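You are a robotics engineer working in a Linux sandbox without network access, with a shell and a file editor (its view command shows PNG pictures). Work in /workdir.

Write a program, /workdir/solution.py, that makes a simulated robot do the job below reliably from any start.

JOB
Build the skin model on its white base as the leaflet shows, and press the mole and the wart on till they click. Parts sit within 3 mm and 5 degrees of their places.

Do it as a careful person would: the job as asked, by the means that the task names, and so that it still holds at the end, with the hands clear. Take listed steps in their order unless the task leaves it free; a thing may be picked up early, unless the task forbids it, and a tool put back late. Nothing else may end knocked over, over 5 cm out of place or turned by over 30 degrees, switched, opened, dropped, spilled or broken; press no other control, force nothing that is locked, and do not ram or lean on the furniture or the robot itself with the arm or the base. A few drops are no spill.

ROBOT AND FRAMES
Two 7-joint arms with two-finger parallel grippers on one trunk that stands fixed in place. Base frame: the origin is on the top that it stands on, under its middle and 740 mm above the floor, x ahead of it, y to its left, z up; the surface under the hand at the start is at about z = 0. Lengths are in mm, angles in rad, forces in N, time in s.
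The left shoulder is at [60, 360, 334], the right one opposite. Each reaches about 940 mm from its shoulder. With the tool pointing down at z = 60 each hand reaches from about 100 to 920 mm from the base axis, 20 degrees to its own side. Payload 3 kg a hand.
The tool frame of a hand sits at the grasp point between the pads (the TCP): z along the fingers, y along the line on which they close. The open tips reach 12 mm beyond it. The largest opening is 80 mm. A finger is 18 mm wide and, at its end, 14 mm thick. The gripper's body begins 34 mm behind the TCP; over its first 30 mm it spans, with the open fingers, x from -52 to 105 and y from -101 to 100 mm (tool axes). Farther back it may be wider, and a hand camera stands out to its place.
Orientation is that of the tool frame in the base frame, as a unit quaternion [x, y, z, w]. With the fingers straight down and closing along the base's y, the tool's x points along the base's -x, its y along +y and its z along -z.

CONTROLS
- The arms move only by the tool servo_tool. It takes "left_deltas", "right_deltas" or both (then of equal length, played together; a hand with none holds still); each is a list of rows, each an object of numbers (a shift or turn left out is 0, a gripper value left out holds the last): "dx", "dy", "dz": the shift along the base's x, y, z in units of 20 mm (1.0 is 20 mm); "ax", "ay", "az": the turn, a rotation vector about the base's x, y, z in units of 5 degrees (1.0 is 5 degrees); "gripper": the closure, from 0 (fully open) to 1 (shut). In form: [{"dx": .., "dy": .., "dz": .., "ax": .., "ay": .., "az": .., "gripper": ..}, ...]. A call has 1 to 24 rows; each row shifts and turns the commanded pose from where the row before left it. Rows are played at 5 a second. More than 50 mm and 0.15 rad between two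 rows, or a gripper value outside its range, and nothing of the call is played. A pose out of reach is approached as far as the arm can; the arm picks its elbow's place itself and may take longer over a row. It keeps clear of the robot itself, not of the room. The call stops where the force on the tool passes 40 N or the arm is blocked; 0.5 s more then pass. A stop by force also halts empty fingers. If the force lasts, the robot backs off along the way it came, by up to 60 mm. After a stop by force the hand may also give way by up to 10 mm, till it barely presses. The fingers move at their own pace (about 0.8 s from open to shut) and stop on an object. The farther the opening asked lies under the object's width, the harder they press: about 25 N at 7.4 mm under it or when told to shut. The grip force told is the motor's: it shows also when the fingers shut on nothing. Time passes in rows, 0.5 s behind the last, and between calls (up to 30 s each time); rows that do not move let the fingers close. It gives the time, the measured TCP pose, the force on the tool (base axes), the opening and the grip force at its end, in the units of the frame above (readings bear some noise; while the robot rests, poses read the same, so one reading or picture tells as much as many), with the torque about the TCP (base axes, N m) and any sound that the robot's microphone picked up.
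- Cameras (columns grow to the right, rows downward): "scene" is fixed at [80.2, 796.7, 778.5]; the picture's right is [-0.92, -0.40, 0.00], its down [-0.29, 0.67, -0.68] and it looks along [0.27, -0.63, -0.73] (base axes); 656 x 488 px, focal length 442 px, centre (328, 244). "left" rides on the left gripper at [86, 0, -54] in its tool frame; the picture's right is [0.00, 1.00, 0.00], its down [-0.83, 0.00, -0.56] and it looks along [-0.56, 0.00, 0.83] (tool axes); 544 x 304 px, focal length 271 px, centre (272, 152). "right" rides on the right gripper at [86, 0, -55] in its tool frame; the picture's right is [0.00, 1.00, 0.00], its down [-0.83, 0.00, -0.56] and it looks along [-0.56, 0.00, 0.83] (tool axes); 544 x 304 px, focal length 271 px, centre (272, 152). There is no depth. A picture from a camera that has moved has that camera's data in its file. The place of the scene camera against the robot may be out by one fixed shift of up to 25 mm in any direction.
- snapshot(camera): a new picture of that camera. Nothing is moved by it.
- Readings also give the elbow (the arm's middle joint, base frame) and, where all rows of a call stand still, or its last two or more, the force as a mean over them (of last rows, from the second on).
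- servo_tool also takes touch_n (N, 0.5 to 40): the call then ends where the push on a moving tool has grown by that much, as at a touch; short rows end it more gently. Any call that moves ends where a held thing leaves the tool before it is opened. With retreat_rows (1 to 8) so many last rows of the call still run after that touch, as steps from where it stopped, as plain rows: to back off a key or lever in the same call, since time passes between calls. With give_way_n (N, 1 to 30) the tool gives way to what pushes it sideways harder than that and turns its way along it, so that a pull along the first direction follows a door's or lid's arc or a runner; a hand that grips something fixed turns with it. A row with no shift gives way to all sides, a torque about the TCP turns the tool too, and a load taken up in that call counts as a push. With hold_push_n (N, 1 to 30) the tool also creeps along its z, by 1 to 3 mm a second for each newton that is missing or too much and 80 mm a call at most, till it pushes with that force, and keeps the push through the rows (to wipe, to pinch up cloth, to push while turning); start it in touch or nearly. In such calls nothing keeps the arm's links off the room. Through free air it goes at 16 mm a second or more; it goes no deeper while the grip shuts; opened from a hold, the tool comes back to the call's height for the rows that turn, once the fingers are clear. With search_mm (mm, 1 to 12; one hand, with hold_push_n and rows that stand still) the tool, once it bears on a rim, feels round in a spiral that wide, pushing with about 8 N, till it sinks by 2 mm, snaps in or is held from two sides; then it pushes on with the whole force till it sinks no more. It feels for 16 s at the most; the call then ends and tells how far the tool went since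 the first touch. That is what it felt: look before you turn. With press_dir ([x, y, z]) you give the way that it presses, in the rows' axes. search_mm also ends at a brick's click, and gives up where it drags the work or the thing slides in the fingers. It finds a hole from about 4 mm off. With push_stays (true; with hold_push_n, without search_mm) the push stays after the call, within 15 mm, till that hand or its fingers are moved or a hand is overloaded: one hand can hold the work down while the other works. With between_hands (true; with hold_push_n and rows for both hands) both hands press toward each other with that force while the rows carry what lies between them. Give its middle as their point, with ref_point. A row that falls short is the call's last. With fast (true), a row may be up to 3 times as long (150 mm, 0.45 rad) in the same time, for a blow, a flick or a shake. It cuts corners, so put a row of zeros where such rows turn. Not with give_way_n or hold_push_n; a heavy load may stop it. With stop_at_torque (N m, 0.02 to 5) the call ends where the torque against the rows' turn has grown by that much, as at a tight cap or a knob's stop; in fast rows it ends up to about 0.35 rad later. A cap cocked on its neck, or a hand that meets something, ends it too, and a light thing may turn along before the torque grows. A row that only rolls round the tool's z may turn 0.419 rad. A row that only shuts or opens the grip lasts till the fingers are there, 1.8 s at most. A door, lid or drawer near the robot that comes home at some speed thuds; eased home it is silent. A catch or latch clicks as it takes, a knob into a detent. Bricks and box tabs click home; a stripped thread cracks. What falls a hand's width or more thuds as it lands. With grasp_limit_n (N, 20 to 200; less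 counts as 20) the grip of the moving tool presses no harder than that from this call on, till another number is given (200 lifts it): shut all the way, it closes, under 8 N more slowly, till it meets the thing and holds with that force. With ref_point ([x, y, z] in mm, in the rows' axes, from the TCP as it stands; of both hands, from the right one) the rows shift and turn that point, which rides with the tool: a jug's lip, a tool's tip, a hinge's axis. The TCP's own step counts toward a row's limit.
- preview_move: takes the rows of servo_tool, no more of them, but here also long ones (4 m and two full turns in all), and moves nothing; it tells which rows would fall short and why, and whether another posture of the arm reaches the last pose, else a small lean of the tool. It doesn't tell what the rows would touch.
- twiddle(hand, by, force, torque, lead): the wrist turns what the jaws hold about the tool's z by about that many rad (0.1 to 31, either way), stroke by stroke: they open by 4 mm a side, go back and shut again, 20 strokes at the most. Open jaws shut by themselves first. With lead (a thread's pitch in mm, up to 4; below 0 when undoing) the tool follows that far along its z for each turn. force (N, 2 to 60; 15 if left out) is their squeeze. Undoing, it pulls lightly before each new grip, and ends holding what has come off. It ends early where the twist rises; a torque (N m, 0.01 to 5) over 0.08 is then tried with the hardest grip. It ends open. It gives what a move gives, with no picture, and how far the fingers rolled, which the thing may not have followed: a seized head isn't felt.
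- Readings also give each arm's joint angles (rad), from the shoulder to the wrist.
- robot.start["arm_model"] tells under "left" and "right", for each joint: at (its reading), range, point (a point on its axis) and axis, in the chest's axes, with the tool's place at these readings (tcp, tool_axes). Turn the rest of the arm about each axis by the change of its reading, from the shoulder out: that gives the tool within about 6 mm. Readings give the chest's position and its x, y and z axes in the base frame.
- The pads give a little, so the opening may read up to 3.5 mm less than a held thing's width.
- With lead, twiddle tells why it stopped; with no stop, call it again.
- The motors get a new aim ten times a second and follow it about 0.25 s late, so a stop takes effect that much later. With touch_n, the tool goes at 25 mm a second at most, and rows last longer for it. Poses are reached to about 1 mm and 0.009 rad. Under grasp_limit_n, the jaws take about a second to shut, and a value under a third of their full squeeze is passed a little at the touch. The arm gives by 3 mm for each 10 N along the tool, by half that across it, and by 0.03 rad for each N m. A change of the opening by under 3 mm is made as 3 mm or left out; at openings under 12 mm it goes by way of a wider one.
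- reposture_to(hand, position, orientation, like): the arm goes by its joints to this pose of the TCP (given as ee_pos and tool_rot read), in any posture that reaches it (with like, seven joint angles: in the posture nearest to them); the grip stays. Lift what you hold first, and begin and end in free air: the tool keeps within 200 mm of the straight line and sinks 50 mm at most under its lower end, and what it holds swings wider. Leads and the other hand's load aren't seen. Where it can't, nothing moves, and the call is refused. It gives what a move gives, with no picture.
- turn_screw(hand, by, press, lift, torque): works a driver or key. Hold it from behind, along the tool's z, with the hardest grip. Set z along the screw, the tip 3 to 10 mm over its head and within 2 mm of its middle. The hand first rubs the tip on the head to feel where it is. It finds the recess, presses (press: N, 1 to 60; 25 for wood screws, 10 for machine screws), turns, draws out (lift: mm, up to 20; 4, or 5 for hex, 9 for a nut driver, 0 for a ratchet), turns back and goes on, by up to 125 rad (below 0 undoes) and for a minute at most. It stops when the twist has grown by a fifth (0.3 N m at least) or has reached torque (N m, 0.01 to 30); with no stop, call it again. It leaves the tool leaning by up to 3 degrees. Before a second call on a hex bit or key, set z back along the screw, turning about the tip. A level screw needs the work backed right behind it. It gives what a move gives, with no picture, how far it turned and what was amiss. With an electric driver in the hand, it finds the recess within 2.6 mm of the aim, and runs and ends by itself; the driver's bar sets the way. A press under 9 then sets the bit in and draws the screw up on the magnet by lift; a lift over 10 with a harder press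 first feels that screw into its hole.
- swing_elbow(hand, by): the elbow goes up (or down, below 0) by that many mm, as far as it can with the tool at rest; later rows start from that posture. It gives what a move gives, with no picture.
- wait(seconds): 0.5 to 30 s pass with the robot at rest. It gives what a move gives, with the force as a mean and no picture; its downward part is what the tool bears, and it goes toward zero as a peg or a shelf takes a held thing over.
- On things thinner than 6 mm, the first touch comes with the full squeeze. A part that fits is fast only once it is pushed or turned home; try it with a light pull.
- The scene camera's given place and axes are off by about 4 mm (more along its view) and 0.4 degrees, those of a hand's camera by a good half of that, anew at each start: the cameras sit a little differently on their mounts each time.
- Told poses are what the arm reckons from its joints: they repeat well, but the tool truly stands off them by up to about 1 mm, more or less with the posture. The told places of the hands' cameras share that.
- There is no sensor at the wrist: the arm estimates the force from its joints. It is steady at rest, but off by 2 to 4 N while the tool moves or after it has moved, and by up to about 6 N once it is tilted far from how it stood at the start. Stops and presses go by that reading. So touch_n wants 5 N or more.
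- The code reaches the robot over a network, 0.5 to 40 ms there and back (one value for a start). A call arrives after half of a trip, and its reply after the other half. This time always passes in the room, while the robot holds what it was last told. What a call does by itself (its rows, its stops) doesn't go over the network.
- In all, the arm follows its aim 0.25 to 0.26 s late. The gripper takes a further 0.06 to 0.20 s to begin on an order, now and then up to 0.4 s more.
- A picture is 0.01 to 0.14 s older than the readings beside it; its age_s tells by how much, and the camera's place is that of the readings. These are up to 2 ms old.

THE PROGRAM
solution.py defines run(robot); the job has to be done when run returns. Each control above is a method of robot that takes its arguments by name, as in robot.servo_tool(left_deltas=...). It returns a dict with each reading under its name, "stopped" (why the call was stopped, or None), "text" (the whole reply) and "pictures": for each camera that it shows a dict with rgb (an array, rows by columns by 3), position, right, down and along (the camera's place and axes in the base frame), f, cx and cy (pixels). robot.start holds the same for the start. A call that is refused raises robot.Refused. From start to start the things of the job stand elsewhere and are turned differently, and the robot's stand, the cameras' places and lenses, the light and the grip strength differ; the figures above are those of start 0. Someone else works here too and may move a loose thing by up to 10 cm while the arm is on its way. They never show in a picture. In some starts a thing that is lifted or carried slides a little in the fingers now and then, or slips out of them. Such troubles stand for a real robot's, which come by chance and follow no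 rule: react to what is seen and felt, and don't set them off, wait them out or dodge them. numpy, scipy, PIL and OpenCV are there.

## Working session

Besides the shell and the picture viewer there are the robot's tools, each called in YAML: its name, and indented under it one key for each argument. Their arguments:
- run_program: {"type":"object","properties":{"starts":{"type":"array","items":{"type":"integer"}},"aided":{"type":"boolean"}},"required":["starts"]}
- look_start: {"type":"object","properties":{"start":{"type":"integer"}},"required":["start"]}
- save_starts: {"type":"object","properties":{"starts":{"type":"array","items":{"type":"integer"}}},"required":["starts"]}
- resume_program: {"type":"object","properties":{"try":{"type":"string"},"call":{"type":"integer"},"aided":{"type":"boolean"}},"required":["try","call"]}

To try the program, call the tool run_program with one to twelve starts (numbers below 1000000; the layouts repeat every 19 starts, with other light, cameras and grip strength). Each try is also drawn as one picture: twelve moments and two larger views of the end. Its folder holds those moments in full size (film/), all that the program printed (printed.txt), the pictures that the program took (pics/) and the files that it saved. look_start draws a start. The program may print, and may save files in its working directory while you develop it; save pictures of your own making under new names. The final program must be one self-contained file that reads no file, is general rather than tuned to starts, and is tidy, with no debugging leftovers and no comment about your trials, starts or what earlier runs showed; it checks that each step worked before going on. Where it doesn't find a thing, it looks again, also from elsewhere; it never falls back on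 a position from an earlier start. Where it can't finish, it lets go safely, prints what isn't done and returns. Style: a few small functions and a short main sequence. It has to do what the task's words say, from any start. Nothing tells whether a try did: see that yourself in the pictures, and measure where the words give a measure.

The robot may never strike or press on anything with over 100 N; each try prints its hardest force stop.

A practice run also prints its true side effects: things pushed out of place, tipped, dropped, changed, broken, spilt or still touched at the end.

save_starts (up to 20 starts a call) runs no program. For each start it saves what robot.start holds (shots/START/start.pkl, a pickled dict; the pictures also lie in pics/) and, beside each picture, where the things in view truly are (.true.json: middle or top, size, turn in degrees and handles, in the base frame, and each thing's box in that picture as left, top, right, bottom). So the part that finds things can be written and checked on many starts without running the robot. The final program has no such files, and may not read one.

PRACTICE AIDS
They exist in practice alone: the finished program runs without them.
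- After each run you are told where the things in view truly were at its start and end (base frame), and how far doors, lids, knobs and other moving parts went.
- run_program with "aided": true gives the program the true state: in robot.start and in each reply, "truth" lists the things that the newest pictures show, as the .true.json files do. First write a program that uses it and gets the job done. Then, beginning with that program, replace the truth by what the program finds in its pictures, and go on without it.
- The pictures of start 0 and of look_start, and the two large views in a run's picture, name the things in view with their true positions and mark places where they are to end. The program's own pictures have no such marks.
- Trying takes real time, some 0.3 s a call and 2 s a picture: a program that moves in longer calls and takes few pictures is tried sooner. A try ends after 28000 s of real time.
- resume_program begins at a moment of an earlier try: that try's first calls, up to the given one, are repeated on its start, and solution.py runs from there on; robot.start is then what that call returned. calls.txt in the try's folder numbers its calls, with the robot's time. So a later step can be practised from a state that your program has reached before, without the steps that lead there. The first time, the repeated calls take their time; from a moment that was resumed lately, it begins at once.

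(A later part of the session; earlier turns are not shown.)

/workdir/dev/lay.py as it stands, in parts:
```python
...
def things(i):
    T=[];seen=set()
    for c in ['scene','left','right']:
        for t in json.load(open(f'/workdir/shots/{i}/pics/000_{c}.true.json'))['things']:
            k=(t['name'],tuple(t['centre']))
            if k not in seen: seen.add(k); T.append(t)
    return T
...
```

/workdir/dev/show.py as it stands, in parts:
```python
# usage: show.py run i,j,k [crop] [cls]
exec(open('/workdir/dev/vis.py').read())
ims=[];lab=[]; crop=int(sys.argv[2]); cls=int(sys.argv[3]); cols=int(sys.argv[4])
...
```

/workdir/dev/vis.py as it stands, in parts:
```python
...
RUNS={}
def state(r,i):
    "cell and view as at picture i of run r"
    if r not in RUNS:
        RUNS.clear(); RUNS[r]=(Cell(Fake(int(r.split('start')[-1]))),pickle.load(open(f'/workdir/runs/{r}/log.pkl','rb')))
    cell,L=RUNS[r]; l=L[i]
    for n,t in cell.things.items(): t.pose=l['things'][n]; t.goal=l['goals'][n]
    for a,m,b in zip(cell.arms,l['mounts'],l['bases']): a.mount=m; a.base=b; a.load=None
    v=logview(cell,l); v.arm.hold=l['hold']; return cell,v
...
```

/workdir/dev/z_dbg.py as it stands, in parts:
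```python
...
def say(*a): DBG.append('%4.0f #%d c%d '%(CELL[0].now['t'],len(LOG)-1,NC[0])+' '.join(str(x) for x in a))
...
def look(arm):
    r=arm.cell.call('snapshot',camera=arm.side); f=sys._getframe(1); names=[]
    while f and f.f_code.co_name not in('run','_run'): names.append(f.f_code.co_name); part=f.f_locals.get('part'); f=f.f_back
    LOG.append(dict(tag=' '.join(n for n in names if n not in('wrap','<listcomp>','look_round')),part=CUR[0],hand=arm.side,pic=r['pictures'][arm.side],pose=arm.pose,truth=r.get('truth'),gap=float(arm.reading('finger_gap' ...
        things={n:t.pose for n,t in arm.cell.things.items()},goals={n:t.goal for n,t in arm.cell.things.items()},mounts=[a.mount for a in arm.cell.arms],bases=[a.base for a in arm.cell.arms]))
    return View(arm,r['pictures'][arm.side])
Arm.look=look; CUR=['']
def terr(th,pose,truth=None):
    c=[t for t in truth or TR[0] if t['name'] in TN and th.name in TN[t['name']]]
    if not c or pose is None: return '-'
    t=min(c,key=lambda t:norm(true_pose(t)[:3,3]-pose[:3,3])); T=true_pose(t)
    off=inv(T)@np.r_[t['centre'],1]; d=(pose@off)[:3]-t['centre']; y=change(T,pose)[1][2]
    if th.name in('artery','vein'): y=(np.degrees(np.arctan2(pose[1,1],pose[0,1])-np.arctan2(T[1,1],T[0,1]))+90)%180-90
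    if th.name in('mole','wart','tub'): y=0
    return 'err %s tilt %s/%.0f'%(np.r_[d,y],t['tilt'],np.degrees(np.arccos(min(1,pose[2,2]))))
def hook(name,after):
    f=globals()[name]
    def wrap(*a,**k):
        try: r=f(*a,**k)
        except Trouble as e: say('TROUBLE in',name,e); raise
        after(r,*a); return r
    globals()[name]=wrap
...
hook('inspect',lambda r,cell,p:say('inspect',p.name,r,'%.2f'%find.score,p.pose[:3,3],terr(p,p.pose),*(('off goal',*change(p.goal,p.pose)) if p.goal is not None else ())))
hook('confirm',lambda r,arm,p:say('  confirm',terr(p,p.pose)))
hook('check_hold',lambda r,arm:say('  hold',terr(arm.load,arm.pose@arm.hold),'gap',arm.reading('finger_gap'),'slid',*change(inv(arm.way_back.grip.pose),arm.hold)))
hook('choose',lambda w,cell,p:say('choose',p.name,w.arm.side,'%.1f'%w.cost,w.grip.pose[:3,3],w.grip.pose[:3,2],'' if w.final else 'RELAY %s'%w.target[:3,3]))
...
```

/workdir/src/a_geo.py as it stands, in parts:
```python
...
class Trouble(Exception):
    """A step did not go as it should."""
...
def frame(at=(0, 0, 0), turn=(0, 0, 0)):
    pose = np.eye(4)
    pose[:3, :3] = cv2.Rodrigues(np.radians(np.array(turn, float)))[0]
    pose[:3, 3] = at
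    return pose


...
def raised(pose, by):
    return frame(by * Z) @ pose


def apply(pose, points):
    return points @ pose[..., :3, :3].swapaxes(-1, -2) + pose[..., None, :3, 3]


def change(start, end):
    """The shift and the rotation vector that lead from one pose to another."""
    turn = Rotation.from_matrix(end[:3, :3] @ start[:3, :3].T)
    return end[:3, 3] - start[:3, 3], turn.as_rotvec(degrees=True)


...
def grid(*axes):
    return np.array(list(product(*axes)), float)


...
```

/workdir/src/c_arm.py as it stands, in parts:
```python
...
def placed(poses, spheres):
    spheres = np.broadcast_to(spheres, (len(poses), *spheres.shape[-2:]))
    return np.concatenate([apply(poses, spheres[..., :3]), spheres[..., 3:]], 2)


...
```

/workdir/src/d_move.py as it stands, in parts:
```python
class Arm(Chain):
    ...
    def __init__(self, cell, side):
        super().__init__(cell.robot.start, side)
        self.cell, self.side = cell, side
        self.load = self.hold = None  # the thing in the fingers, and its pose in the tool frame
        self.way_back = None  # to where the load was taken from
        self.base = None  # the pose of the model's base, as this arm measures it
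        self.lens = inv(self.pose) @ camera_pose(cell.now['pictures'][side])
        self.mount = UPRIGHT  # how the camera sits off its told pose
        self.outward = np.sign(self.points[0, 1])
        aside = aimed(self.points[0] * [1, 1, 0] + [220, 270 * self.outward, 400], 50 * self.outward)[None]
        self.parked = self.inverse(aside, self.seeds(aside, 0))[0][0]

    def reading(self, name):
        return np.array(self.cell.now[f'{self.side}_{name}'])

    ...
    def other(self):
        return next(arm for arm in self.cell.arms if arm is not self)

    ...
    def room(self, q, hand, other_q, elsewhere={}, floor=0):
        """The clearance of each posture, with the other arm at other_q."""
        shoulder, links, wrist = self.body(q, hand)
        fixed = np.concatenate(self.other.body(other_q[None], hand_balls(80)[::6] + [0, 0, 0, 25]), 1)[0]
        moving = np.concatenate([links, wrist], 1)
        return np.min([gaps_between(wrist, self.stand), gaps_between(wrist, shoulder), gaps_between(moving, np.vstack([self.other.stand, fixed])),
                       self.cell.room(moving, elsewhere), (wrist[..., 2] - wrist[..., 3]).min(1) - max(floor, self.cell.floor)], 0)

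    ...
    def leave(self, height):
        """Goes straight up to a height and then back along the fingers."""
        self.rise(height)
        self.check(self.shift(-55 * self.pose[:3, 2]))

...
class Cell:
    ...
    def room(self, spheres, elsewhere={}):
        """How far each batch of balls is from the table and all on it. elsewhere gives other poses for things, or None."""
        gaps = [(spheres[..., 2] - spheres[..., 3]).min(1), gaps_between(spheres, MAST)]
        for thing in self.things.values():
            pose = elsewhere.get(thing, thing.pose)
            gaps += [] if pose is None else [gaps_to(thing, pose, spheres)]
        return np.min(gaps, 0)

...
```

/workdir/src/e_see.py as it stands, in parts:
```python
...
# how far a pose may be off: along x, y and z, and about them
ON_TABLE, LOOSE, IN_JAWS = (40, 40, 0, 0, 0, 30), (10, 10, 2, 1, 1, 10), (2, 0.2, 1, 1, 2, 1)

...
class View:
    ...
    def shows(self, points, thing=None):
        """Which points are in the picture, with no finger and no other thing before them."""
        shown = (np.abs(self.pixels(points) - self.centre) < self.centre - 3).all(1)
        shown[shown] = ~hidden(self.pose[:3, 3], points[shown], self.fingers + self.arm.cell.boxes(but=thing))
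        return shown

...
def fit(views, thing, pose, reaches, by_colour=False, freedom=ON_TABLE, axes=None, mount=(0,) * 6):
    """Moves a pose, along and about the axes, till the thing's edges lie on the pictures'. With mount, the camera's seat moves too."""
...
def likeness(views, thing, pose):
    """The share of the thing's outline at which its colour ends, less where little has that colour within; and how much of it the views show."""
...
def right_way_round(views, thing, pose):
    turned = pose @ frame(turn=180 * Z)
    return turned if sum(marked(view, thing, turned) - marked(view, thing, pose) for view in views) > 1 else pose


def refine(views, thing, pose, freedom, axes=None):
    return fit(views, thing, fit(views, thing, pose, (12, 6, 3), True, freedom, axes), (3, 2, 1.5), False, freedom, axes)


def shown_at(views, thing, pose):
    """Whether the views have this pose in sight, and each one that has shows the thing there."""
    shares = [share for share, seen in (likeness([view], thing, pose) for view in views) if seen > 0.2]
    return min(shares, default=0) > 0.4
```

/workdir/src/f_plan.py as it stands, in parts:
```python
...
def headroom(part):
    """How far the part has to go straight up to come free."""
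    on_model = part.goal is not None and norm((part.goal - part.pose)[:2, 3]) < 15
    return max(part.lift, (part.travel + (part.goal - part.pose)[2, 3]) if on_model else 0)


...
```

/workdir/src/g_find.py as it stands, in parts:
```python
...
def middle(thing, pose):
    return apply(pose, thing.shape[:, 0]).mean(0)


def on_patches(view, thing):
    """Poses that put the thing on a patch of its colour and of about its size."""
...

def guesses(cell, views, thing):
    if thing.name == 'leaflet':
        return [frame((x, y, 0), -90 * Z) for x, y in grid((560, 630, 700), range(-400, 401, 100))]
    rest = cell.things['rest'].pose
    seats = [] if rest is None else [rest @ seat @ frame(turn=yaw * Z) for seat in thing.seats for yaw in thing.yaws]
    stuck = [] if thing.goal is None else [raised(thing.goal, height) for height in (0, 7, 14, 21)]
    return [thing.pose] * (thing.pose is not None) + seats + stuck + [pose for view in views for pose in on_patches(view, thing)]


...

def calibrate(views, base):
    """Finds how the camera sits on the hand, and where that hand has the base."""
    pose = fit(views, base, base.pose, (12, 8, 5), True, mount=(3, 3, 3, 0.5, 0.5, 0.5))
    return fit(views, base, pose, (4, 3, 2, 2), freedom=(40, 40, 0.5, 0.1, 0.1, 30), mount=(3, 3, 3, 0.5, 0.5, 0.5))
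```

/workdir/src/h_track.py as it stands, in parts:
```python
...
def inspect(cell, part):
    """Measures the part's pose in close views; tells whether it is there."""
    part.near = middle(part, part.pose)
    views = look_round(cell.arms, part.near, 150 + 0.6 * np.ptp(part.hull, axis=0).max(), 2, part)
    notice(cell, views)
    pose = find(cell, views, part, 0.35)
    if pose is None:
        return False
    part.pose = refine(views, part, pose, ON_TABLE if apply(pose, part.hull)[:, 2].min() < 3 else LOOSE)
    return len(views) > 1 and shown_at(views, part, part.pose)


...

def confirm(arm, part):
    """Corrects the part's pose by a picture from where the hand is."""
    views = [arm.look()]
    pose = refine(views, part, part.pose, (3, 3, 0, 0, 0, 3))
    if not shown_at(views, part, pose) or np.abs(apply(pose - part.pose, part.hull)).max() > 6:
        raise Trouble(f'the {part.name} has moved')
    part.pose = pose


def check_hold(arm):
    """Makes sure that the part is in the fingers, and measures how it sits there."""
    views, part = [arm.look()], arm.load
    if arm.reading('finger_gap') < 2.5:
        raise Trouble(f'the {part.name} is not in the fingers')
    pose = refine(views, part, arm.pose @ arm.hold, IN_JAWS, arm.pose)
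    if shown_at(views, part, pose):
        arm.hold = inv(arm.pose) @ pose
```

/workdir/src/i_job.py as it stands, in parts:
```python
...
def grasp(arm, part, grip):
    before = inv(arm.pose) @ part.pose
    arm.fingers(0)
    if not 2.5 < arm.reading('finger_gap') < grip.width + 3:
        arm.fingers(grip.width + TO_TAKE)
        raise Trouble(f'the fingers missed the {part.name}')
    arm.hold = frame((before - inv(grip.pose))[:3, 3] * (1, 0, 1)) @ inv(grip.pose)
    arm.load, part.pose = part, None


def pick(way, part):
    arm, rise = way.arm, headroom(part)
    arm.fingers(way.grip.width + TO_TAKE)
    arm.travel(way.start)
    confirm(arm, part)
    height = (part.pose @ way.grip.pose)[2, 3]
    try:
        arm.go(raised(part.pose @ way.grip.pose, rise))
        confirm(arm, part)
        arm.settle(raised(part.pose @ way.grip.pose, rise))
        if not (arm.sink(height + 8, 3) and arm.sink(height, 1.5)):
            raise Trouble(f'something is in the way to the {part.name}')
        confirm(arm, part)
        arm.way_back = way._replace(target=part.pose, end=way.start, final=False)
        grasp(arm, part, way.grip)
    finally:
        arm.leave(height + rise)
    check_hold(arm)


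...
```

```bash
cd /workdir; python - <<'EOF'
def sub(f,a,b,n=1):
    s=open(f).read(); assert a in s,(f,a); open(f,'w').write(s.replace(a,b,n))
f='src/g_find.py'
s=open(f).read(); i=s.index('def guesses'); j=s.index('def calibrate')
s=s[:i]+'''def on_model(part, pose):
    return part.goal is not None and norm((part.goal - pose)[:2, 3]) < 15


def spun(thing, pose):
    return [frame(pose[:3, 3], yaw * Z) @ frame(-pose[:3, 3]) @ pose for yaw in thing.yaws]


def guesses(cell, views, thing):
    """Poses to start from: in its seats, stuck above its goal, or free on the table."""
    if thing.name == 'leaflet':
        return [frame((x, y, 0), -90 * Z) for x, y in grid((560, 630, 700), range(-400, 401, 100))]
    rest = cell.things['rest'].pose
    seats = [] if rest is None else [pose for seat in thing.seats for pose in spun(thing, rest @ seat)]
    stuck = [] if thing.goal is None else [raised(thing.goal, height) for height in (0, 7, 14, 21)]
    core = np.pad(0.3 * thing.hull.mean(0) + 0.7 * thing.hull, ((0, 0), (0, 1)))
    free = [pose for view in views for pose in on_patches(view, thing) if cell.room(placed(pose[None], core), {thing: None}) > 0]
    return seats + stuck + free


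def best_pose(cell, views, thing, starts, enough):
    """Of the poses that the starts lead to, that in which the views show the thing best; None if none is good enough."""
    scores, tried = {enough: None}, []
    others = [middle(other, other.pose) for other in cell.parts if other is not thing and other.pose is not None]
    for start in starts:
        if any(norm(start[:3, 3] - old[:3, 3]) < 6 and np.abs(start - old)[:3, :3].max() < 0.2 for old in tried):
            continue
        tried.append(start)
        near = [view for view in views if view.shows(apply(start, thing.shape[::7, 0]), thing).mean() > 0.15]
        if near:
            pose = fit(near, thing, start, (50, 25, 12, 6, 3) if thing.name == 'leaflet' else (10, 5, 3), True)
            if all(norm(middle(thing, pose) - other) > 15 for other in others):
                share, seen = likeness(near, thing, pose)
                scores[share * seen / (seen + 0.3)] = pose
    find.score=max(scores); find.all={k:p for k,p in scores.items() if p is not None}  #DBG
    pose = scores[max(scores)]
    return pose if pose is None or on_model(thing, pose) else right_way_round(views, thing, pose)


def find(cell, views, thing, enough=0.5):
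    return best_pose(cell, views, thing, guesses(cell, views, thing), enough)


'''+s[j:]
open(f,'w').write(s)
f='src/f_plan.py'
sub(f,"""    on_model = part.goal is not None and norm((part.goal - part.pose)[:2, 3]) < 15
    return max(part.lift, (part.travel + (part.goal - part.pose)[2, 3]) if on_model else 0)""","""    return max(part.lift, part.travel + (part.goal - part.pose)[2, 3] if on_model(part, part.pose) else 0)""")
f='src/h_track.py'
sub(f,"    pose = find(cell, views, part, 0.35)\n","    pose = best_pose(cell, views, part, spun(part, part.pose), 0.35)\n")
s=open(f).read(); i=s.index('def confirm')
s=s[:i]+'''def confirm(arm, part):
    """The part's pose by a picture from where the hand is."""
    views = [arm.look()]
    pose = refine(views, part, part.pose, (1, 1, 0, 0, 0, 1))
    if not shown_at(views, part, pose) or np.abs(apply(pose - part.pose, part.hull)).max() > 6:
        raise Trouble(f'the {part.name} has moved')
    return pose


def seen_hold(arm):
    """The pose in the tool frame in which the camera shows the held part."""
    closing = np.degrees(np.arctan2(-arm.pose[0, 1], arm.pose[1, 1]))
    return inv(arm.pose) @ refine([arm.look()], arm.load, arm.pose @ arm.first_hold, SLIDING, frame(arm.pose[:3, 3], closing * Z))


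def check_hold(arm):
    """Makes sure that the part is in the fingers, and allows for how it has slid since it was taken."""
    if arm.reading('finger_gap') < 2.5:
        raise Trouble(f'the {arm.load.name} is not in the fingers')
    arm.hold = seen_hold(arm) @ inv(arm.first_seen) @ arm.first_hold
'''
open(f,'w').write(s)
sub('src/e_see.py',"ON_TABLE, LOOSE, IN_JAWS = (40, 40, 0, 0, 0, 30), (10, 10, 2, 1, 1, 10), (2, 0.2, 1, 1, 2, 1)","ON_TABLE, LOOSE, SLIDING = (40, 40, 0, 0, 0, 30), (10, 10, 0.5, 0.5, 0.5, 10), (0.1, 0.3, 0.5, 0, 0.3, 0)")
f='src/i_job.py'
sub(f,"""    arm.hold = frame((before - inv(grip.pose))[:3, 3] * (1, 0, 1)) @ inv(grip.pose)
    arm.load, part.pose = part, None
""","""    arm.hold = arm.first_hold = frame((before - inv(grip.pose))[:3, 3] * (1, 0, 1)) @ inv(grip.pose)
    arm.load, part.pose = part, None
    arm.first_seen = seen_hold(arm)
""")
sub(f,"""    confirm(arm, part)
    height""","""    part.pose = confirm(arm, part)
    height""")
sub(f,"""        confirm(arm, part)
        arm.settle""","""        part.pose = confirm(arm, part)
        arm.settle""")
sub(f,"""        arm.leave(height + rise)
    check_hold(arm)
""","""        arm.leave(height + rise)
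""")
sub('src/d_move.py',"        self.way_back = None","        self.first_hold = self.first_seen = None  # that pose when it was taken: as reckoned, and as the camera showed it\n        self.way_back = None")
sub('dev/z_dbg.py',"say('  confirm',terr(p,p.pose))","say('  confirm',terr(p,r))")
sub('dev/z_dbg.py',"*change(inv(arm.way_back.grip.pose),arm.hold)","*change(arm.first_hold,arm.hold)")
EOF
cat > dev/t7.py <<'EOF'
# replay inspect pairs and holds
exec(open('/workdir/dev/vis.py').read())
exec(open('/workdir/dev/z_dbg.py').read().split('def terr')[1].join(['def terr','']).split('def hook')[0])
r=sys.argv[1]; state(r,0); L=RUNS[r][1]; i=0; ref=None
while i<len(L):
    l=L[i]
    if l['tag'].startswith('inspect') and i+1<len(L) and L[i+1]['tag']==l['tag']:
        cell,v0=state(r,i); cell,v1=state(r,i+1); part=cell.things[l['part']]; views=[v0,v1]; i+=1
        pose=best_pose(cell,views,part,spun(part,part.pose),0.35)
        if pose is None: print(i,part.name,'NONE')
        elif part.goal is not None:
            p=refine(views,part,pose,ON_TABLE if apply(pose,part.hull)[:,2].min()<3 else LOOSE)
            print(i,part.name,'%.2f'%find.score,shown_at(views,part,p),terr(part,p,l['truth']),*change(part.goal,p))
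    elif l['hold'] is not None:
        cell,v=state(r,i); arm=v.arm; arm.look=lambda v=v:v; arm.load=cell.things[l['part']]
        if L[i-1]['hold'] is None: arm.first_hold=l['hold']; arm.first_seen=seen_hold(arm)
        else: print(i,'    hold',l['part'],*change(arm.first_hold,seen_hold(arm)@inv(arm.first_seen)@arm.first_hold))
    i+=1
EOF
export OMP_NUM_THREADS=1; python dev/t7.py 017_start3 > v/a.txt 2>&1 & python dev/t7.py 017_start8 > v/b.txt 2>&1; wait; cat v/a.txt v/b.txt | cut -c1-150
```

```text
28     hold fat [ 0.03 -0.23 -0.07] [ 0.   -0.17  0.  ]
30 fat 0.82 True err [ 0.33 -0.77  0.31  0.08] tilt 0/0 [0.35 0.47 0.1 ] [-0.22 -0.04 -0.16]
39     hold artery [-0.01  0.04 -0.17] [-0. -0. -0.]
41 artery 0.66 True err [0.3  0.64 0.03 0.31] tilt 9/0 [ 0.38  0.95 -0.2 ] [ 0.   -0.15  0.07]
48     hold vein [0.09 0.   0.19] [-0.    0.04 -0.  ]
50 vein 0.69 True err [-0.1  -0.6   0.29  0.33] tilt 45/12 [-0.18  0.71  0.09] [0.   0.31 0.08]
57     hold dermis [ 0.3  -0.2   0.02] [-0.    0.41  0.  ]
59 dermis 0.73 True err [-0.47 -0.62  0.42  0.24] tilt 0/0 [0.4  0.72 0.21] [ 0.05  0.33 -0.01]
66     hold left follicle [-0.02  0.1   0.07] [-0.   -0.03  0.  ]
68 left follicle 0.75 True err [  3.95   1.08   0.17 179.25] tilt 0/0 [ 1.44  1.41 -0.08] [  -0.22   -0.06 -180.  ]
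75     hold gland [-0.2  -0.32  0.15] [-0.  -0.2  0. ]
77 gland NONE
82 gland NONE
87 gland NONE
99 gland NONE
111 gland NONE
28     hold fat [-0.01  0.05 -0.05] [-0.   -0.01  0.  ]
30 fat 0.85 True err [ 0.4  -0.45  0.53  0.21] tilt 0/0 [0.42 0.48 0.44] [-0.08 -0.22 -0.03]
37     hold artery [ 0.05 -0.    0.19] [0.   0.01 0.  ]
39 artery 0.78 True err [ 0.09 -0.89 -0.72  0.65] tilt 29/12 [ 0.37  0.19 -0.72] [ 0.01 -0.05  0.77]
46     hold vein [ 0.35 -0.01 -0.43] [0.   0.03 0.  ]
48 vein 0.84 True err [ 0.28 -0.66 -0.93  1.11] tilt 9/24 [ 2.14  0.3  -1.02] [  -0.3    -0.04 -179.13]
55     hold dermis [-0.07 -0.33 -0.07] [-0.   -0.19  0.  ]
57 dermis 0.82 True err [-0.58 -0.81  0.48  0.08] tilt 0/0 [-0.33 -0.8   0.47] [-0.17  0.09  0.21]
64     hold left follicle [ 0.    0.09 -0.22] [ 0.   -0.02 -0.  ]
65     hold left follicle [-0.05  0.15 -0.29] [ 0.  -0.1 -0. ]
67 left follicle 0.75 True err [   3.19    0.2     0.25 -179.11] tilt 0/0 [0.78 0.21 0.23] [  -0.03   -0.21 -179.99]
74     hold gland [-0.12 -0.27 -0.12] [ 0.   -0.14 -0.  ]
75     hold gland [-0.11 -0.29  0.09] [ 0.   -0.11  0.  ]
76     hold gland [-0.11 -0.13 -0.21] [ 0.   -0.16 -0.  ]
77     hold gland [-0.11 -0.41 -0.24] [-0.   -0.17  0.  ]
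78     hold gland [-0.1  -0.21 -0.08] [ 0.   -0.13 -0.  ]
79     hold gland [-0.12 -0.11 -0.32] [ 0.   -0.19 -0.  ]
80     hold gland [-0.14 -0.19  0.02] [ 0.   -0.18 -0.  ]
81     hold gland [-0.11 -0.17 -0.44] [ 0.  -0.2 -0. ]
82     hold gland [-0.11 -0.2   0.01] [ 0.   -0.14 -0.  ]
83     hold gland [-0.11 -0.28 -0.4 ] [ 0.   -0.19  0.  ]
84     hold gland [-0.06 -0.14  0.15] [-0.   -0.07  0.  ]
91     hold gland [-0.25 -0.09  0.04] [-0.  -0.3  0. ]
93 gland NONE
99 right follicle NONE
104     hold right follicle [-0.   -0.02 -0.11] [ 0.   -0.06 -0.  ]
106 right follicle NONE
108 right follicle 0.77 True err [ 1.12 -0.15  1.11 -0.06] tilt 0/0 [ 0.77 -0.09  1.09] [0.03 0.2  0.06]
110 right follicle 0.86 True err [ 1.37 -0.46  1.48 -0.07] tilt 0/0 [ 1.14 -0.44  1.46] [-0.1  -0.18  0.06]
112 right follicle 0.83 True err [ 1.24 -0.02  1.37  0.09] tilt 0/0 [1.   0.01 1.35] [-0.12 -0.16  0.22]
114 right follicle 0.75 True err [ 1.26  0.23  1.5  -0.11] tilt 0/0 [1.02 0.28 1.48] [-0.01 -0.15  0.01]
116 right follicle 0.74 True err [ 1.06  0.2   1.06 -0.24] tilt 0/0 [0.86 0.26 1.05] [ 0.03 -0.28 -0.12]
118 right follicle 0.75 True err [ 0.75  0.27  0.63 -0.18] tilt 0/0 [0.56 0.25 0.61] [-0.24 -0.31 -0.06]
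```

```bash
cd /workdir && ls && wc -l src/* && cat dev/mk.sh && cat src/a_geo.py src/b_parts.py src/c_arm.py
```

```text
dev
old
pics
runs
shots
solution.py
src
start0
v
  115 src/a_geo.py
  108 src/b_parts.py
   93 src/c_arm.py
  223 src/d_move.py
  168 src/e_see.py
   84 src/f_plan.py
   93 src/g_find.py
  108 src/h_track.py
  156 src/i_job.py
 1148 total
#!/bin/bash
# usage: mk.sh extra files...
cd /workdir; cat src/[a-x]_*.py "$@" > solution.py; python -m py_compile solution.py && rm -rf __pycache__
"""Builds the skin model on its base: layers, vessels, blocks, hairs, mole and wart.

Lengths are in mm and angles in degrees, joint angles in rad. Poses are 4 x 4 matrices.
A part's frame has x to the right as seen from the label, y to the back and z up.
"""
from collections import namedtuple
from dataclasses import dataclass
from itertools import product

import cv2
import numpy as np
from numpy.linalg import inv, norm
from scipy.sparse.csgraph import dijkstra
from scipy.spatial.transform import Rotation

X, Y, Z = np.eye(3)
UPRIGHT, DOWN = np.eye(4), np.diag([-1.0, 1, -1, 1])


class Trouble(Exception):
    """A step did not go as it should."""


class Lost(Trouble):
    """A part is nowhere to be seen."""


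# ---------------------------------------------------------------- poses and shapes

def frame(at=(0, 0, 0), turn=(0, 0, 0)):
    pose = np.eye(4)
    pose[:3, :3] = cv2.Rodrigues(np.radians(np.array(turn, float)))[0]
    pose[:3, 3] = at
    return pose


def aimed(at, heading, tilt=0):
    """A tool pose that points down, leaning by tilt, with its camera on the side opposite the heading."""
    return frame(at, heading * Z) @ frame(turn=tilt * Y) @ DOWN


def raised(pose, by):
    return frame(by * Z) @ pose


def apply(pose, points):
    return points @ pose[..., :3, :3].swapaxes(-1, -2) + pose[..., None, :3, 3]


def change(start, end):
    """The shift and the rotation vector that lead from one pose to another."""
    turn = Rotation.from_matrix(end[:3, :3] @ start[:3, :3].T)
    return end[:3, 3] - start[:3, 3], turn.as_rotvec(degrees=True)


def unit(vectors):
    return vectors / np.maximum(norm(vectors, axis=-1, keepdims=True), 1e-9)


def grid(*axes):
    return np.array(list(product(*axes)), float)


def balls(radius, *axes):
    centres = grid(*axes)
    return np.c_[centres, np.full(len(centres), radius)]


def solid(low, high, pose=UPRIGHT):
    """A box, as the pose of its middle and its half size."""
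    low, high = np.array(low, float), np.array(high, float)
    return pose @ frame((low + high) / 2), (high - low) / 2


def line(*corners, faces=(Z, Z)):
    """Samples of an edge. Each holds a point, the edge's direction and the normals of the two faces that meet there."""
    corners, rows = np.array(corners, float), []
    for start, end in zip(corners, corners[1:]):
        count = min(60, 1 + int(norm(end - start) / 1.5))
        rows += [(start + (end - start) * (i + 0.5) / count, unit(end - start), *faces) for i in range(count)]
    return np.array(rows)


def moved(pose, edges):
    return edges @ pose[:3, :3].T + np.outer([1, 0, 0, 0], pose[:3, 3])


def box(at, half):
    """Samples of a box's edges and faces. Those of a face have no direction."""
    rows = []
    for a, b, c in (X, Y, Z), (Y, Z, X), (Z, X, Y):
        rows += [line((i * b + j * c - a) * half, (i * b + j * c + a) * half, faces=(i * b, j * c)) for i, j in grid((-1, 1), (-1, 1))]
        steps = [np.linspace(-0.7, 0.7, 2 + int(half @ axis / 10)) for axis in (b, c)]
        rows.append([((i * a + j * b + k * c) * half, 0 * a, i * a, i * a) for i, j, k in grid((-1, 1), *steps)])
    return moved(at, np.vstack(rows))


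def ring(at, radius, face=Z, wall=False):
    """The edge of a hole in a face, or with wall the edge of a round body."""
    spokes = np.array([frame(turn=angle * Z)[:3, 0] for angle in range(0, 360, 12)])
    return np.array([(at + radius * spoke, np.cross(Z, spoke), face, spoke if wall else face) for spoke in spokes])


def tube(*spine):
    """Samples of a round body through rows of x, z and radius."""
    spine, rows = np.array(spine, float), []
    for start, end in zip(spine, spine[1:]):
        run, rise, widening = end - start
        count, lean = 1 + int(norm(end - start) / 2), frame(turn=np.degrees(np.arctan2(run, rise)) * Y)
        for x, z, radius in start + np.outer(np.arange(count) + 0.5, end - start) / count:
            points, _, _, spokes = ring(0, radius, wall=True).swapaxes(0, 1)
            normals = unit(spokes * np.hypot(run, rise) - widening * Z)
            rows.append(moved(frame((x, 0, z)) @ lean, np.stack([points, 0 * points, normals, normals], 1)))
    ends = [ring(0, spine[0, 2], -Z, True), ring(0, spine[-1, 2], Z, True)]
    return np.vstack([*rows, moved(frame((spine[0, 0], 0, spine[0, 1])), ends[0]), moved(frame((spine[-1, 0], 0, spine[-1, 1])) @ lean, ends[1])])


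# ---------------------------------------------------------------- the things

Grip = namedtuple('Grip', 'pose width cost drop kind')  # drop: how far above its place the part is let go, as the fingers can't follow it
TILTS = (0, 12, -12, 24, -23, 35, -33, 45)


@dataclass(eq=False)
class Thing:
    name: str
    colours: str
    solids: list  # boxes that bound it
    shape: np.ndarray
    marks: np.ndarray = None  # inner edges, which tell its front from its back
    grips: list = ()
    place: np.ndarray = None  # its pose on the base
    travel: float = 20  # from how far above its place it goes straight down
    lift: float = 25
    stances: tuple = (UPRIGHT,)  # the ways it can rest on the table
    seats: tuple = ()  # the places for it on the parts rest
    yaws: range = range(0, 180, 30)  # turns that look different
    relief: np.ndarray = None  # points of another colour that stand out from its front
    unclicked: bool = False  # it has yet to be pressed on till it clicks
    pose: np.ndarray = None  # where it stands; None while it is held or missing
    near: np.ndarray = None  # the point where it was last known to be
    goal: np.ndarray = None  # the pose on the model to which it was last carried

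    def __post_init__(self):
        self.hull = np.vstack([apply(at, grid(*[np.linspace(-h, h, 2 + min(9, int(h // 9))) for h in half])) for at, half in self.solids])


def grips(points, headings, width, cost=0, tilts=TILTS, drop=0):
    return [(aimed(at, heading, tilt), width, cost + abs(tilt) / 15 + rank / 4, drop)
            for rank, at in enumerate(points) for heading in headings for tilt in tilts]


def alike(holds, turns=((UPRIGHT, 0),)):
    """The grips, repeated by each of the part's symmetries. Grips of one kind hold it alike."""
    return [Grip(turn @ pose, width, cost + extra, drop, kind) for kind, (pose, width, cost, drop) in enumerate(holds) for turn, extra in turns]


def layer(name, colour, level, height, features, xs, zs):
    body = solid((-80, -25, 0), (80, 25, height))
    marks = np.vstack([ring((x, 10, height), 3.5) for x in (-68, 68)] + features)
    holds = [hold for x in xs for hold in grips([(x, 0, z) for z in zs], (0, 180), 50, (x / 20) ** 2)]
    return Thing(name, colour, [body], box(*body), marks, alike(holds), frame((0, 8, level)), 123 - level)


def vessel(name, colour, x):
    holds = grips([(0, 0, 7), (0, 0, 10)], [0], 50, tilts=[0], drop=7)
    holds += grips([(0, y, 8) for y in (0, 10, -10, 19, -19)], [90], 14, 3, drop=7)
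    turns = [(frame(turn=flip * Z) @ frame(turn=roll * Y), abs(roll) / 15) for flip in (0, 180) for roll in TILTS]
    edges = moved(frame(turn=90 * X), tube((0, -25, 7), (0, 25, 7)))
    return Thing(name, colour, [solid((-6, -25, -6), (6, 25, 6))], edges, None, alike(holds, turns), frame((x, 8, 48)), 19,
                 stances=[frame(7 * Z)], seats=[frame((-66, 0, 20)), frame((-21, 0, 20))])


def block(name, colour, x):
    holds = grips([(0, 0, 35), (0, 0, 38)], (90, -90), 28.6, drop=13) + grips([(0, 0, 24)], (90, -90), 28.6, 1, drop=13)
    holds += grips([(0, -1.5, 22)], (0, 180), 19.5, 2, drop=13)
    body = solid((-14.3, -8.25, 0), (14.3, 8.25, 34))
    return Thing(name, colour, [body, solid((-8, -11.5, 3), (8, -8, 33))], box(*body), None, alike(holds), frame((x, -3.85, 58)), 41,
                 relief=np.vstack([grid((-0.7, 0.7), [-10.2], (28, 30, 32)), grid((-3, 0, 3), [-10.2], (7, 10, 13))]))


def hair(name, x):
    solids = [solid((-3.5, -3.5, 0), (4.5, 3.5, 70)), solid((-2, -3.2, 70), (10, 3.2, 84)), solid((4, -3, 84), (16.5, 3, 96))]
    edges = tube((0, 0, 1.8), (0, 3, 3.2), (0, 56, 3.2), (0.8, 64, 3.1), (2.8, 72, 3), (6.2, 80, 2.8), (11, 88, 2.5), (16, 94.5, 2.2))
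    holds = grips([(4, 0, 77), (1, 0, 71), (0, 0, 66)], (0, 180), 7) + grips([(0, 0, 48)], range(0, 360, 20), 32, 1, (45, 55), drop=10)
    return Thing(name, 'brown black', solids, edges, None, alike(holds), frame((x, -3.85, 65)), 48, lift=48,
                 stances=[], seats=[frame((32, 0, 8)), frame((76, 0, 8))], yaws=range(0, 360, 60))


def cap(name, colour, x, radius, height):
    dome = [(0, 9 + (height - 9) * np.sin(angle), radius * np.cos(angle)) for angle in np.linspace(0, 1.4, 7)]
    holds = grips([(0, 0, 14), (0, 0, 17), (0, 0, 20)], [0], 2 * radius) + grips([(4, 0, 18)], [0], 2 * radius, 1, [55])
    turns = [(frame(turn=yaw * Z), 0) for yaw in range(0, 360, 15)]
    return Thing(name, colour, [solid((-9, -9, 0), (9, 9, 16))], tube((0, 0, radius), *dome)[:-30], None, alike(holds, turns), frame((x, 18, 107)), 17,
                 yaws=[0], unclicked=True)


def the_parts():
    """The parts in the leaflet's order."""
    grooves = [line((x, -25, 30), (x, 25, 30)) for x in (-27.5, -12.5, 12.5, 27.5)]
    pockets = [line((x - 14.9, -20.6, 44), (x - 14.9, -3.1, 44), (x + 14.9, -3.1, 44), (x + 14.9, -20.6, 44)) for x in (-40, 0, 40)]
    return [layer('fat', 'yellow', 18, 30, grooves, (0, 8, -8, 20, -20, 36, -36, 60, -60), (26, 30)),
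            vessel('artery', 'red', -20), vessel('vein', 'blue', 20),
            layer('dermis', 'pink', 48, 44, pockets, (20, -20, 62, -62), (34, 42)),
            block('left follicle', 'purple', -40), block('gland', 'teal', 0), block('right follicle', 'purple', 40),
            layer('skin', 'orange beige', 92, 14, [ring((x, -12, 14), 4.3) for x in (-40, 40)], (0, 20, -20, 40, -40, 60, -60), (14.5, 17.5, 20)),
            hair('left hair', -40), hair('right hair', 40), cap('mole', 'brown', -68, 10, 15), cap('wart', 'beige', 68, 11, 16.5)]


def the_fixtures():
    posts = [solid((x - 3, 15, 18), (x + 3, 21, 115)) for x in (-68, 68)]
    rods = np.vstack([moved(frame((x, 18, 0)), tube((0, 20, 3), (0, 110, 3))[:-60]) for x in (-68, 68)])
    label = line((-50, -40.8, 18), (50, -40.8, 18), (50, -29.3, 18), (-50, -29.3, 18), (-50, -40.8, 18))
    tray, stand = solid((-85, -30, 0), (85, 30, 4)), solid((15, -12, 4), (85, 12, 32))
    slope = frame((0, -96, 0), 63 * X)
    sheet = box(*solid((-210, 0, -2), (210, 297, 0), slope))
    return [Thing('leaflet', 'white', [solid((-215, -5, -8), (215, 300, 5), slope), solid((-215, -20, 0), (215, 100, 150))],
                  sheet[(sheet[:, 0, 2] < 130)]),
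            Thing('tub', 'teal', [solid((-45, -45, 0), (45, 45, 142))], tube((0, 122, 41), (0, 140, 41)), yaws=[0]),
            Thing('base', 'white', [solid((-105, -50, 0), (105, 50, 18))] + posts,
                  box(*solid((-104.6, -49.6, 0.4), (104.6, 49.6, 17.6))), np.vstack([rods, label])),
            Thing('rest', 'white', [tray, stand], box(*tray), box(*stand)),
            Thing('wall', None, [solid((x, -1500, z), (1000, 1500, 1500)) for x, z in ((780, 0), (680, 510), (590, 600))], None, pose=UPRIGHT)]

# ---------------------------------------------------------------- the arms

PALM = np.vstack([balls(12, (-10, 0, 10), np.linspace(-91, 91, 13), [-46]), balls(25, [0], np.linspace(-80, 80, 7), [-75]),
                  balls(12, (-40, -28), (-8, 8), (-56, -72)), balls(7, [44], [0], [-90]), balls(7, [56], [0], [-86]),
                  balls(7, [68], [0], [-79]), balls(20, [93], [0], [-68]), balls(50, [0], [0], (-135, -170, -205, -245))])
MAST = np.vstack([balls(50, [0], [0], (20, 55)), balls(17, (30, 47, 64), (-10, 10), [88]),
                  [(10 - 0.13 * z, 0, z, 32) for z in range(100, 900, 25)]])
STAND = np.vstack([balls(99, [0], [0], range(20, 150, 25)), balls(90, [0], [0], range(180, 340, 30)), balls(85, [-80], (-45, 45), [10])])


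def hand_balls(gap):
    y = gap / 2 + 7
    return np.vstack([PALM, balls(7, (-3, 3), (-y, y), (5, -3, -11)), balls(11, [0], (-y - 5, y + 5), (-20, -30))])


def placed(poses, spheres):
    spheres = np.broadcast_to(spheres, (len(poses), *spheres.shape[-2:]))
    return np.concatenate([apply(poses, spheres[..., :3]), spheres[..., 3:]], 2)


def gaps_between(first, second):
    """The least gap between two sets of balls, for each of a batch of postures."""
    a, b = first[..., :3], second[..., :3]
    square = (a * a).sum(-1)[..., :, None] + (b * b).sum(-1)[..., None, :] - 2 * a @ b.swapaxes(-1, -2)
    return (np.sqrt(np.maximum(square, 0)) - first[..., :, None, 3] - second[..., None, :, 3]).min((-1, -2))


def gaps_to(thing, pose, spheres):
    """The least gap between a thing at this pose and a set of balls, for each of a batch."""
    outside = np.array([np.maximum(np.abs(apply(inv(pose @ at), spheres[..., :3])) - half, 0) for at, half in thing.solids])
    return (np.sqrt(np.einsum('snki,snki->snk', outside, outside)) - spheres[..., 3]).min((0, 2))


class Chain:
    """The kinematics of one arm, for batches of postures."""

    def __init__(self, start, side):
        model, chest = start['arm_model'][side], np.array(start['chest position'])
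        self.zero, (self.low, self.high) = np.array(model['at']), np.array(model['range']).T + [[0.06], [-0.06]]
        self.high[5] = 2.2  # beyond this the hand folds onto the forearm
        self.points, self.axes = model['point'] + chest, np.array(model['axis'])
        self.tool = frame(model['tcp'] + chest, Rotation.from_matrix(np.array(model['tool_axes']).T).as_rotvec(degrees=True))
        self.skews = np.cross(np.eye(3), self.axes[:, None] / norm(self.axes, axis=1)[:, None, None])
        self.stand = STAND + [*self.points[0, :2], 0, 0]

    def forward(self, q):
        """The tool poses, and a point and the direction of each joint's axis."""
        pose = np.tile(np.eye(4), (len(q), 1, 1))
        points, axes = np.zeros((2, len(q), 7, 3))
        for i, (skew, angle) in enumerate(zip(self.skews, (q - self.zero).T[..., None, None])):
            turn = pose[:, :3, :3]
            points[:, i], axes[:, i] = turn @ self.points[i] + pose[:, :3, 3], turn @ self.axes[i]
            pose[:, :3, :3] = turn @ (np.eye(3) + np.sin(angle) * skew + (1 - np.cos(angle)) * skew @ skew)
            pose[:, :3, 3] = points[:, i] - pose[:, :3, :3] @ self.points[i]
        return pose @ self.tool, points, axes

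    def inverse(self, targets, q, rounds=25):
        """The postures near q that bring the tool to the targets, and whether they do."""
        for _ in range(rounds):
            tool, points, axes = self.forward(q)
            error = np.c_[(targets - tool)[:, :3, 3] / 300, np.cross(tool[:, :3, :3], targets[:, :3, :3], axis=1).sum(2) / 2]
            rates = np.concatenate([np.cross(axes, tool[:, None, :3, 3] - points) / 300, axes], 2)
            for _ in range(2):  # the second time without the joints that push against their ends
                step = (rates @ np.linalg.solve(rates.swapaxes(1, 2) @ rates + 1e-3 * np.eye(6), error[..., None]))[..., 0]
                rates[(q >= self.high) & (step > 0) | (q <= self.low) & (step < 0)] = 0
            q = np.clip(q + step / np.maximum(1, np.abs(step).max(1, keepdims=True) / 0.4), self.low, self.high)
        return q, (norm(error, axis=1) < 0.003) & (np.einsum('nij,nij->n', tool[:, :3, :3], targets[:, :3, :3]) > 2.9)

    def seeds(self, targets, swings):
        """Rough postures for the targets, with the elbow swung sideways."""
        x, y = (targets[:, :2, 3] - self.points[0, :2]).T
        q = np.tile([0, 0.3, 0, 2.3, 0, 0.6, 0], (len(targets), 1))
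        q[:, 0], q[:, 2] = np.arctan2(y, x) * self.axes[0, 2] - swings, swings
        tool, _, axes = self.forward(q)
        roll = np.arctan2((np.cross(tool[:, :3, 1], targets[:, :3, 1]) * axes[:, 6]).sum(1), (tool * targets)[:, :3, 1].sum(1))
        middle = (self.low[6] + self.high[6]) / 2
        q[:, 6] = (roll - middle + np.pi) % (2 * np.pi) - np.pi + middle
        return np.clip(q, self.low, self.high)

    def body(self, q, hand):
        """Balls round the shoulder, the upper arm with the forearm, and the wrist with the hand."""
        tool, points, axes = self.forward(q)

        def along(start, way, steps, radius):
            centres = start[:, None] + way[:, None] * np.array(steps)[:, None]
            return np.concatenate([centres, np.full((*centres.shape[:2], 1), radius)], 2)
        shoulder, upper, elbow, wrist = points[:, 1:5].swapaxes(0, 1)
        links = [along(shoulder, upper - shoulder, (0.4, 0.7, 1), 70), along(elbow, axes[:, 3], (-45, 0, 45), 68),
                 along(elbow, wrist - elbow, (0.2, 0.4, 0.6, 0.8), 78)]
        return (along(shoulder, axes[:, 1], (-60, 0, 60), 84), np.concatenate(links, 1),
                np.concatenate([along(wrist, axes[:, 5], (-85, -45, 0, 45), 55), placed(tool, hand)], 1))
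```

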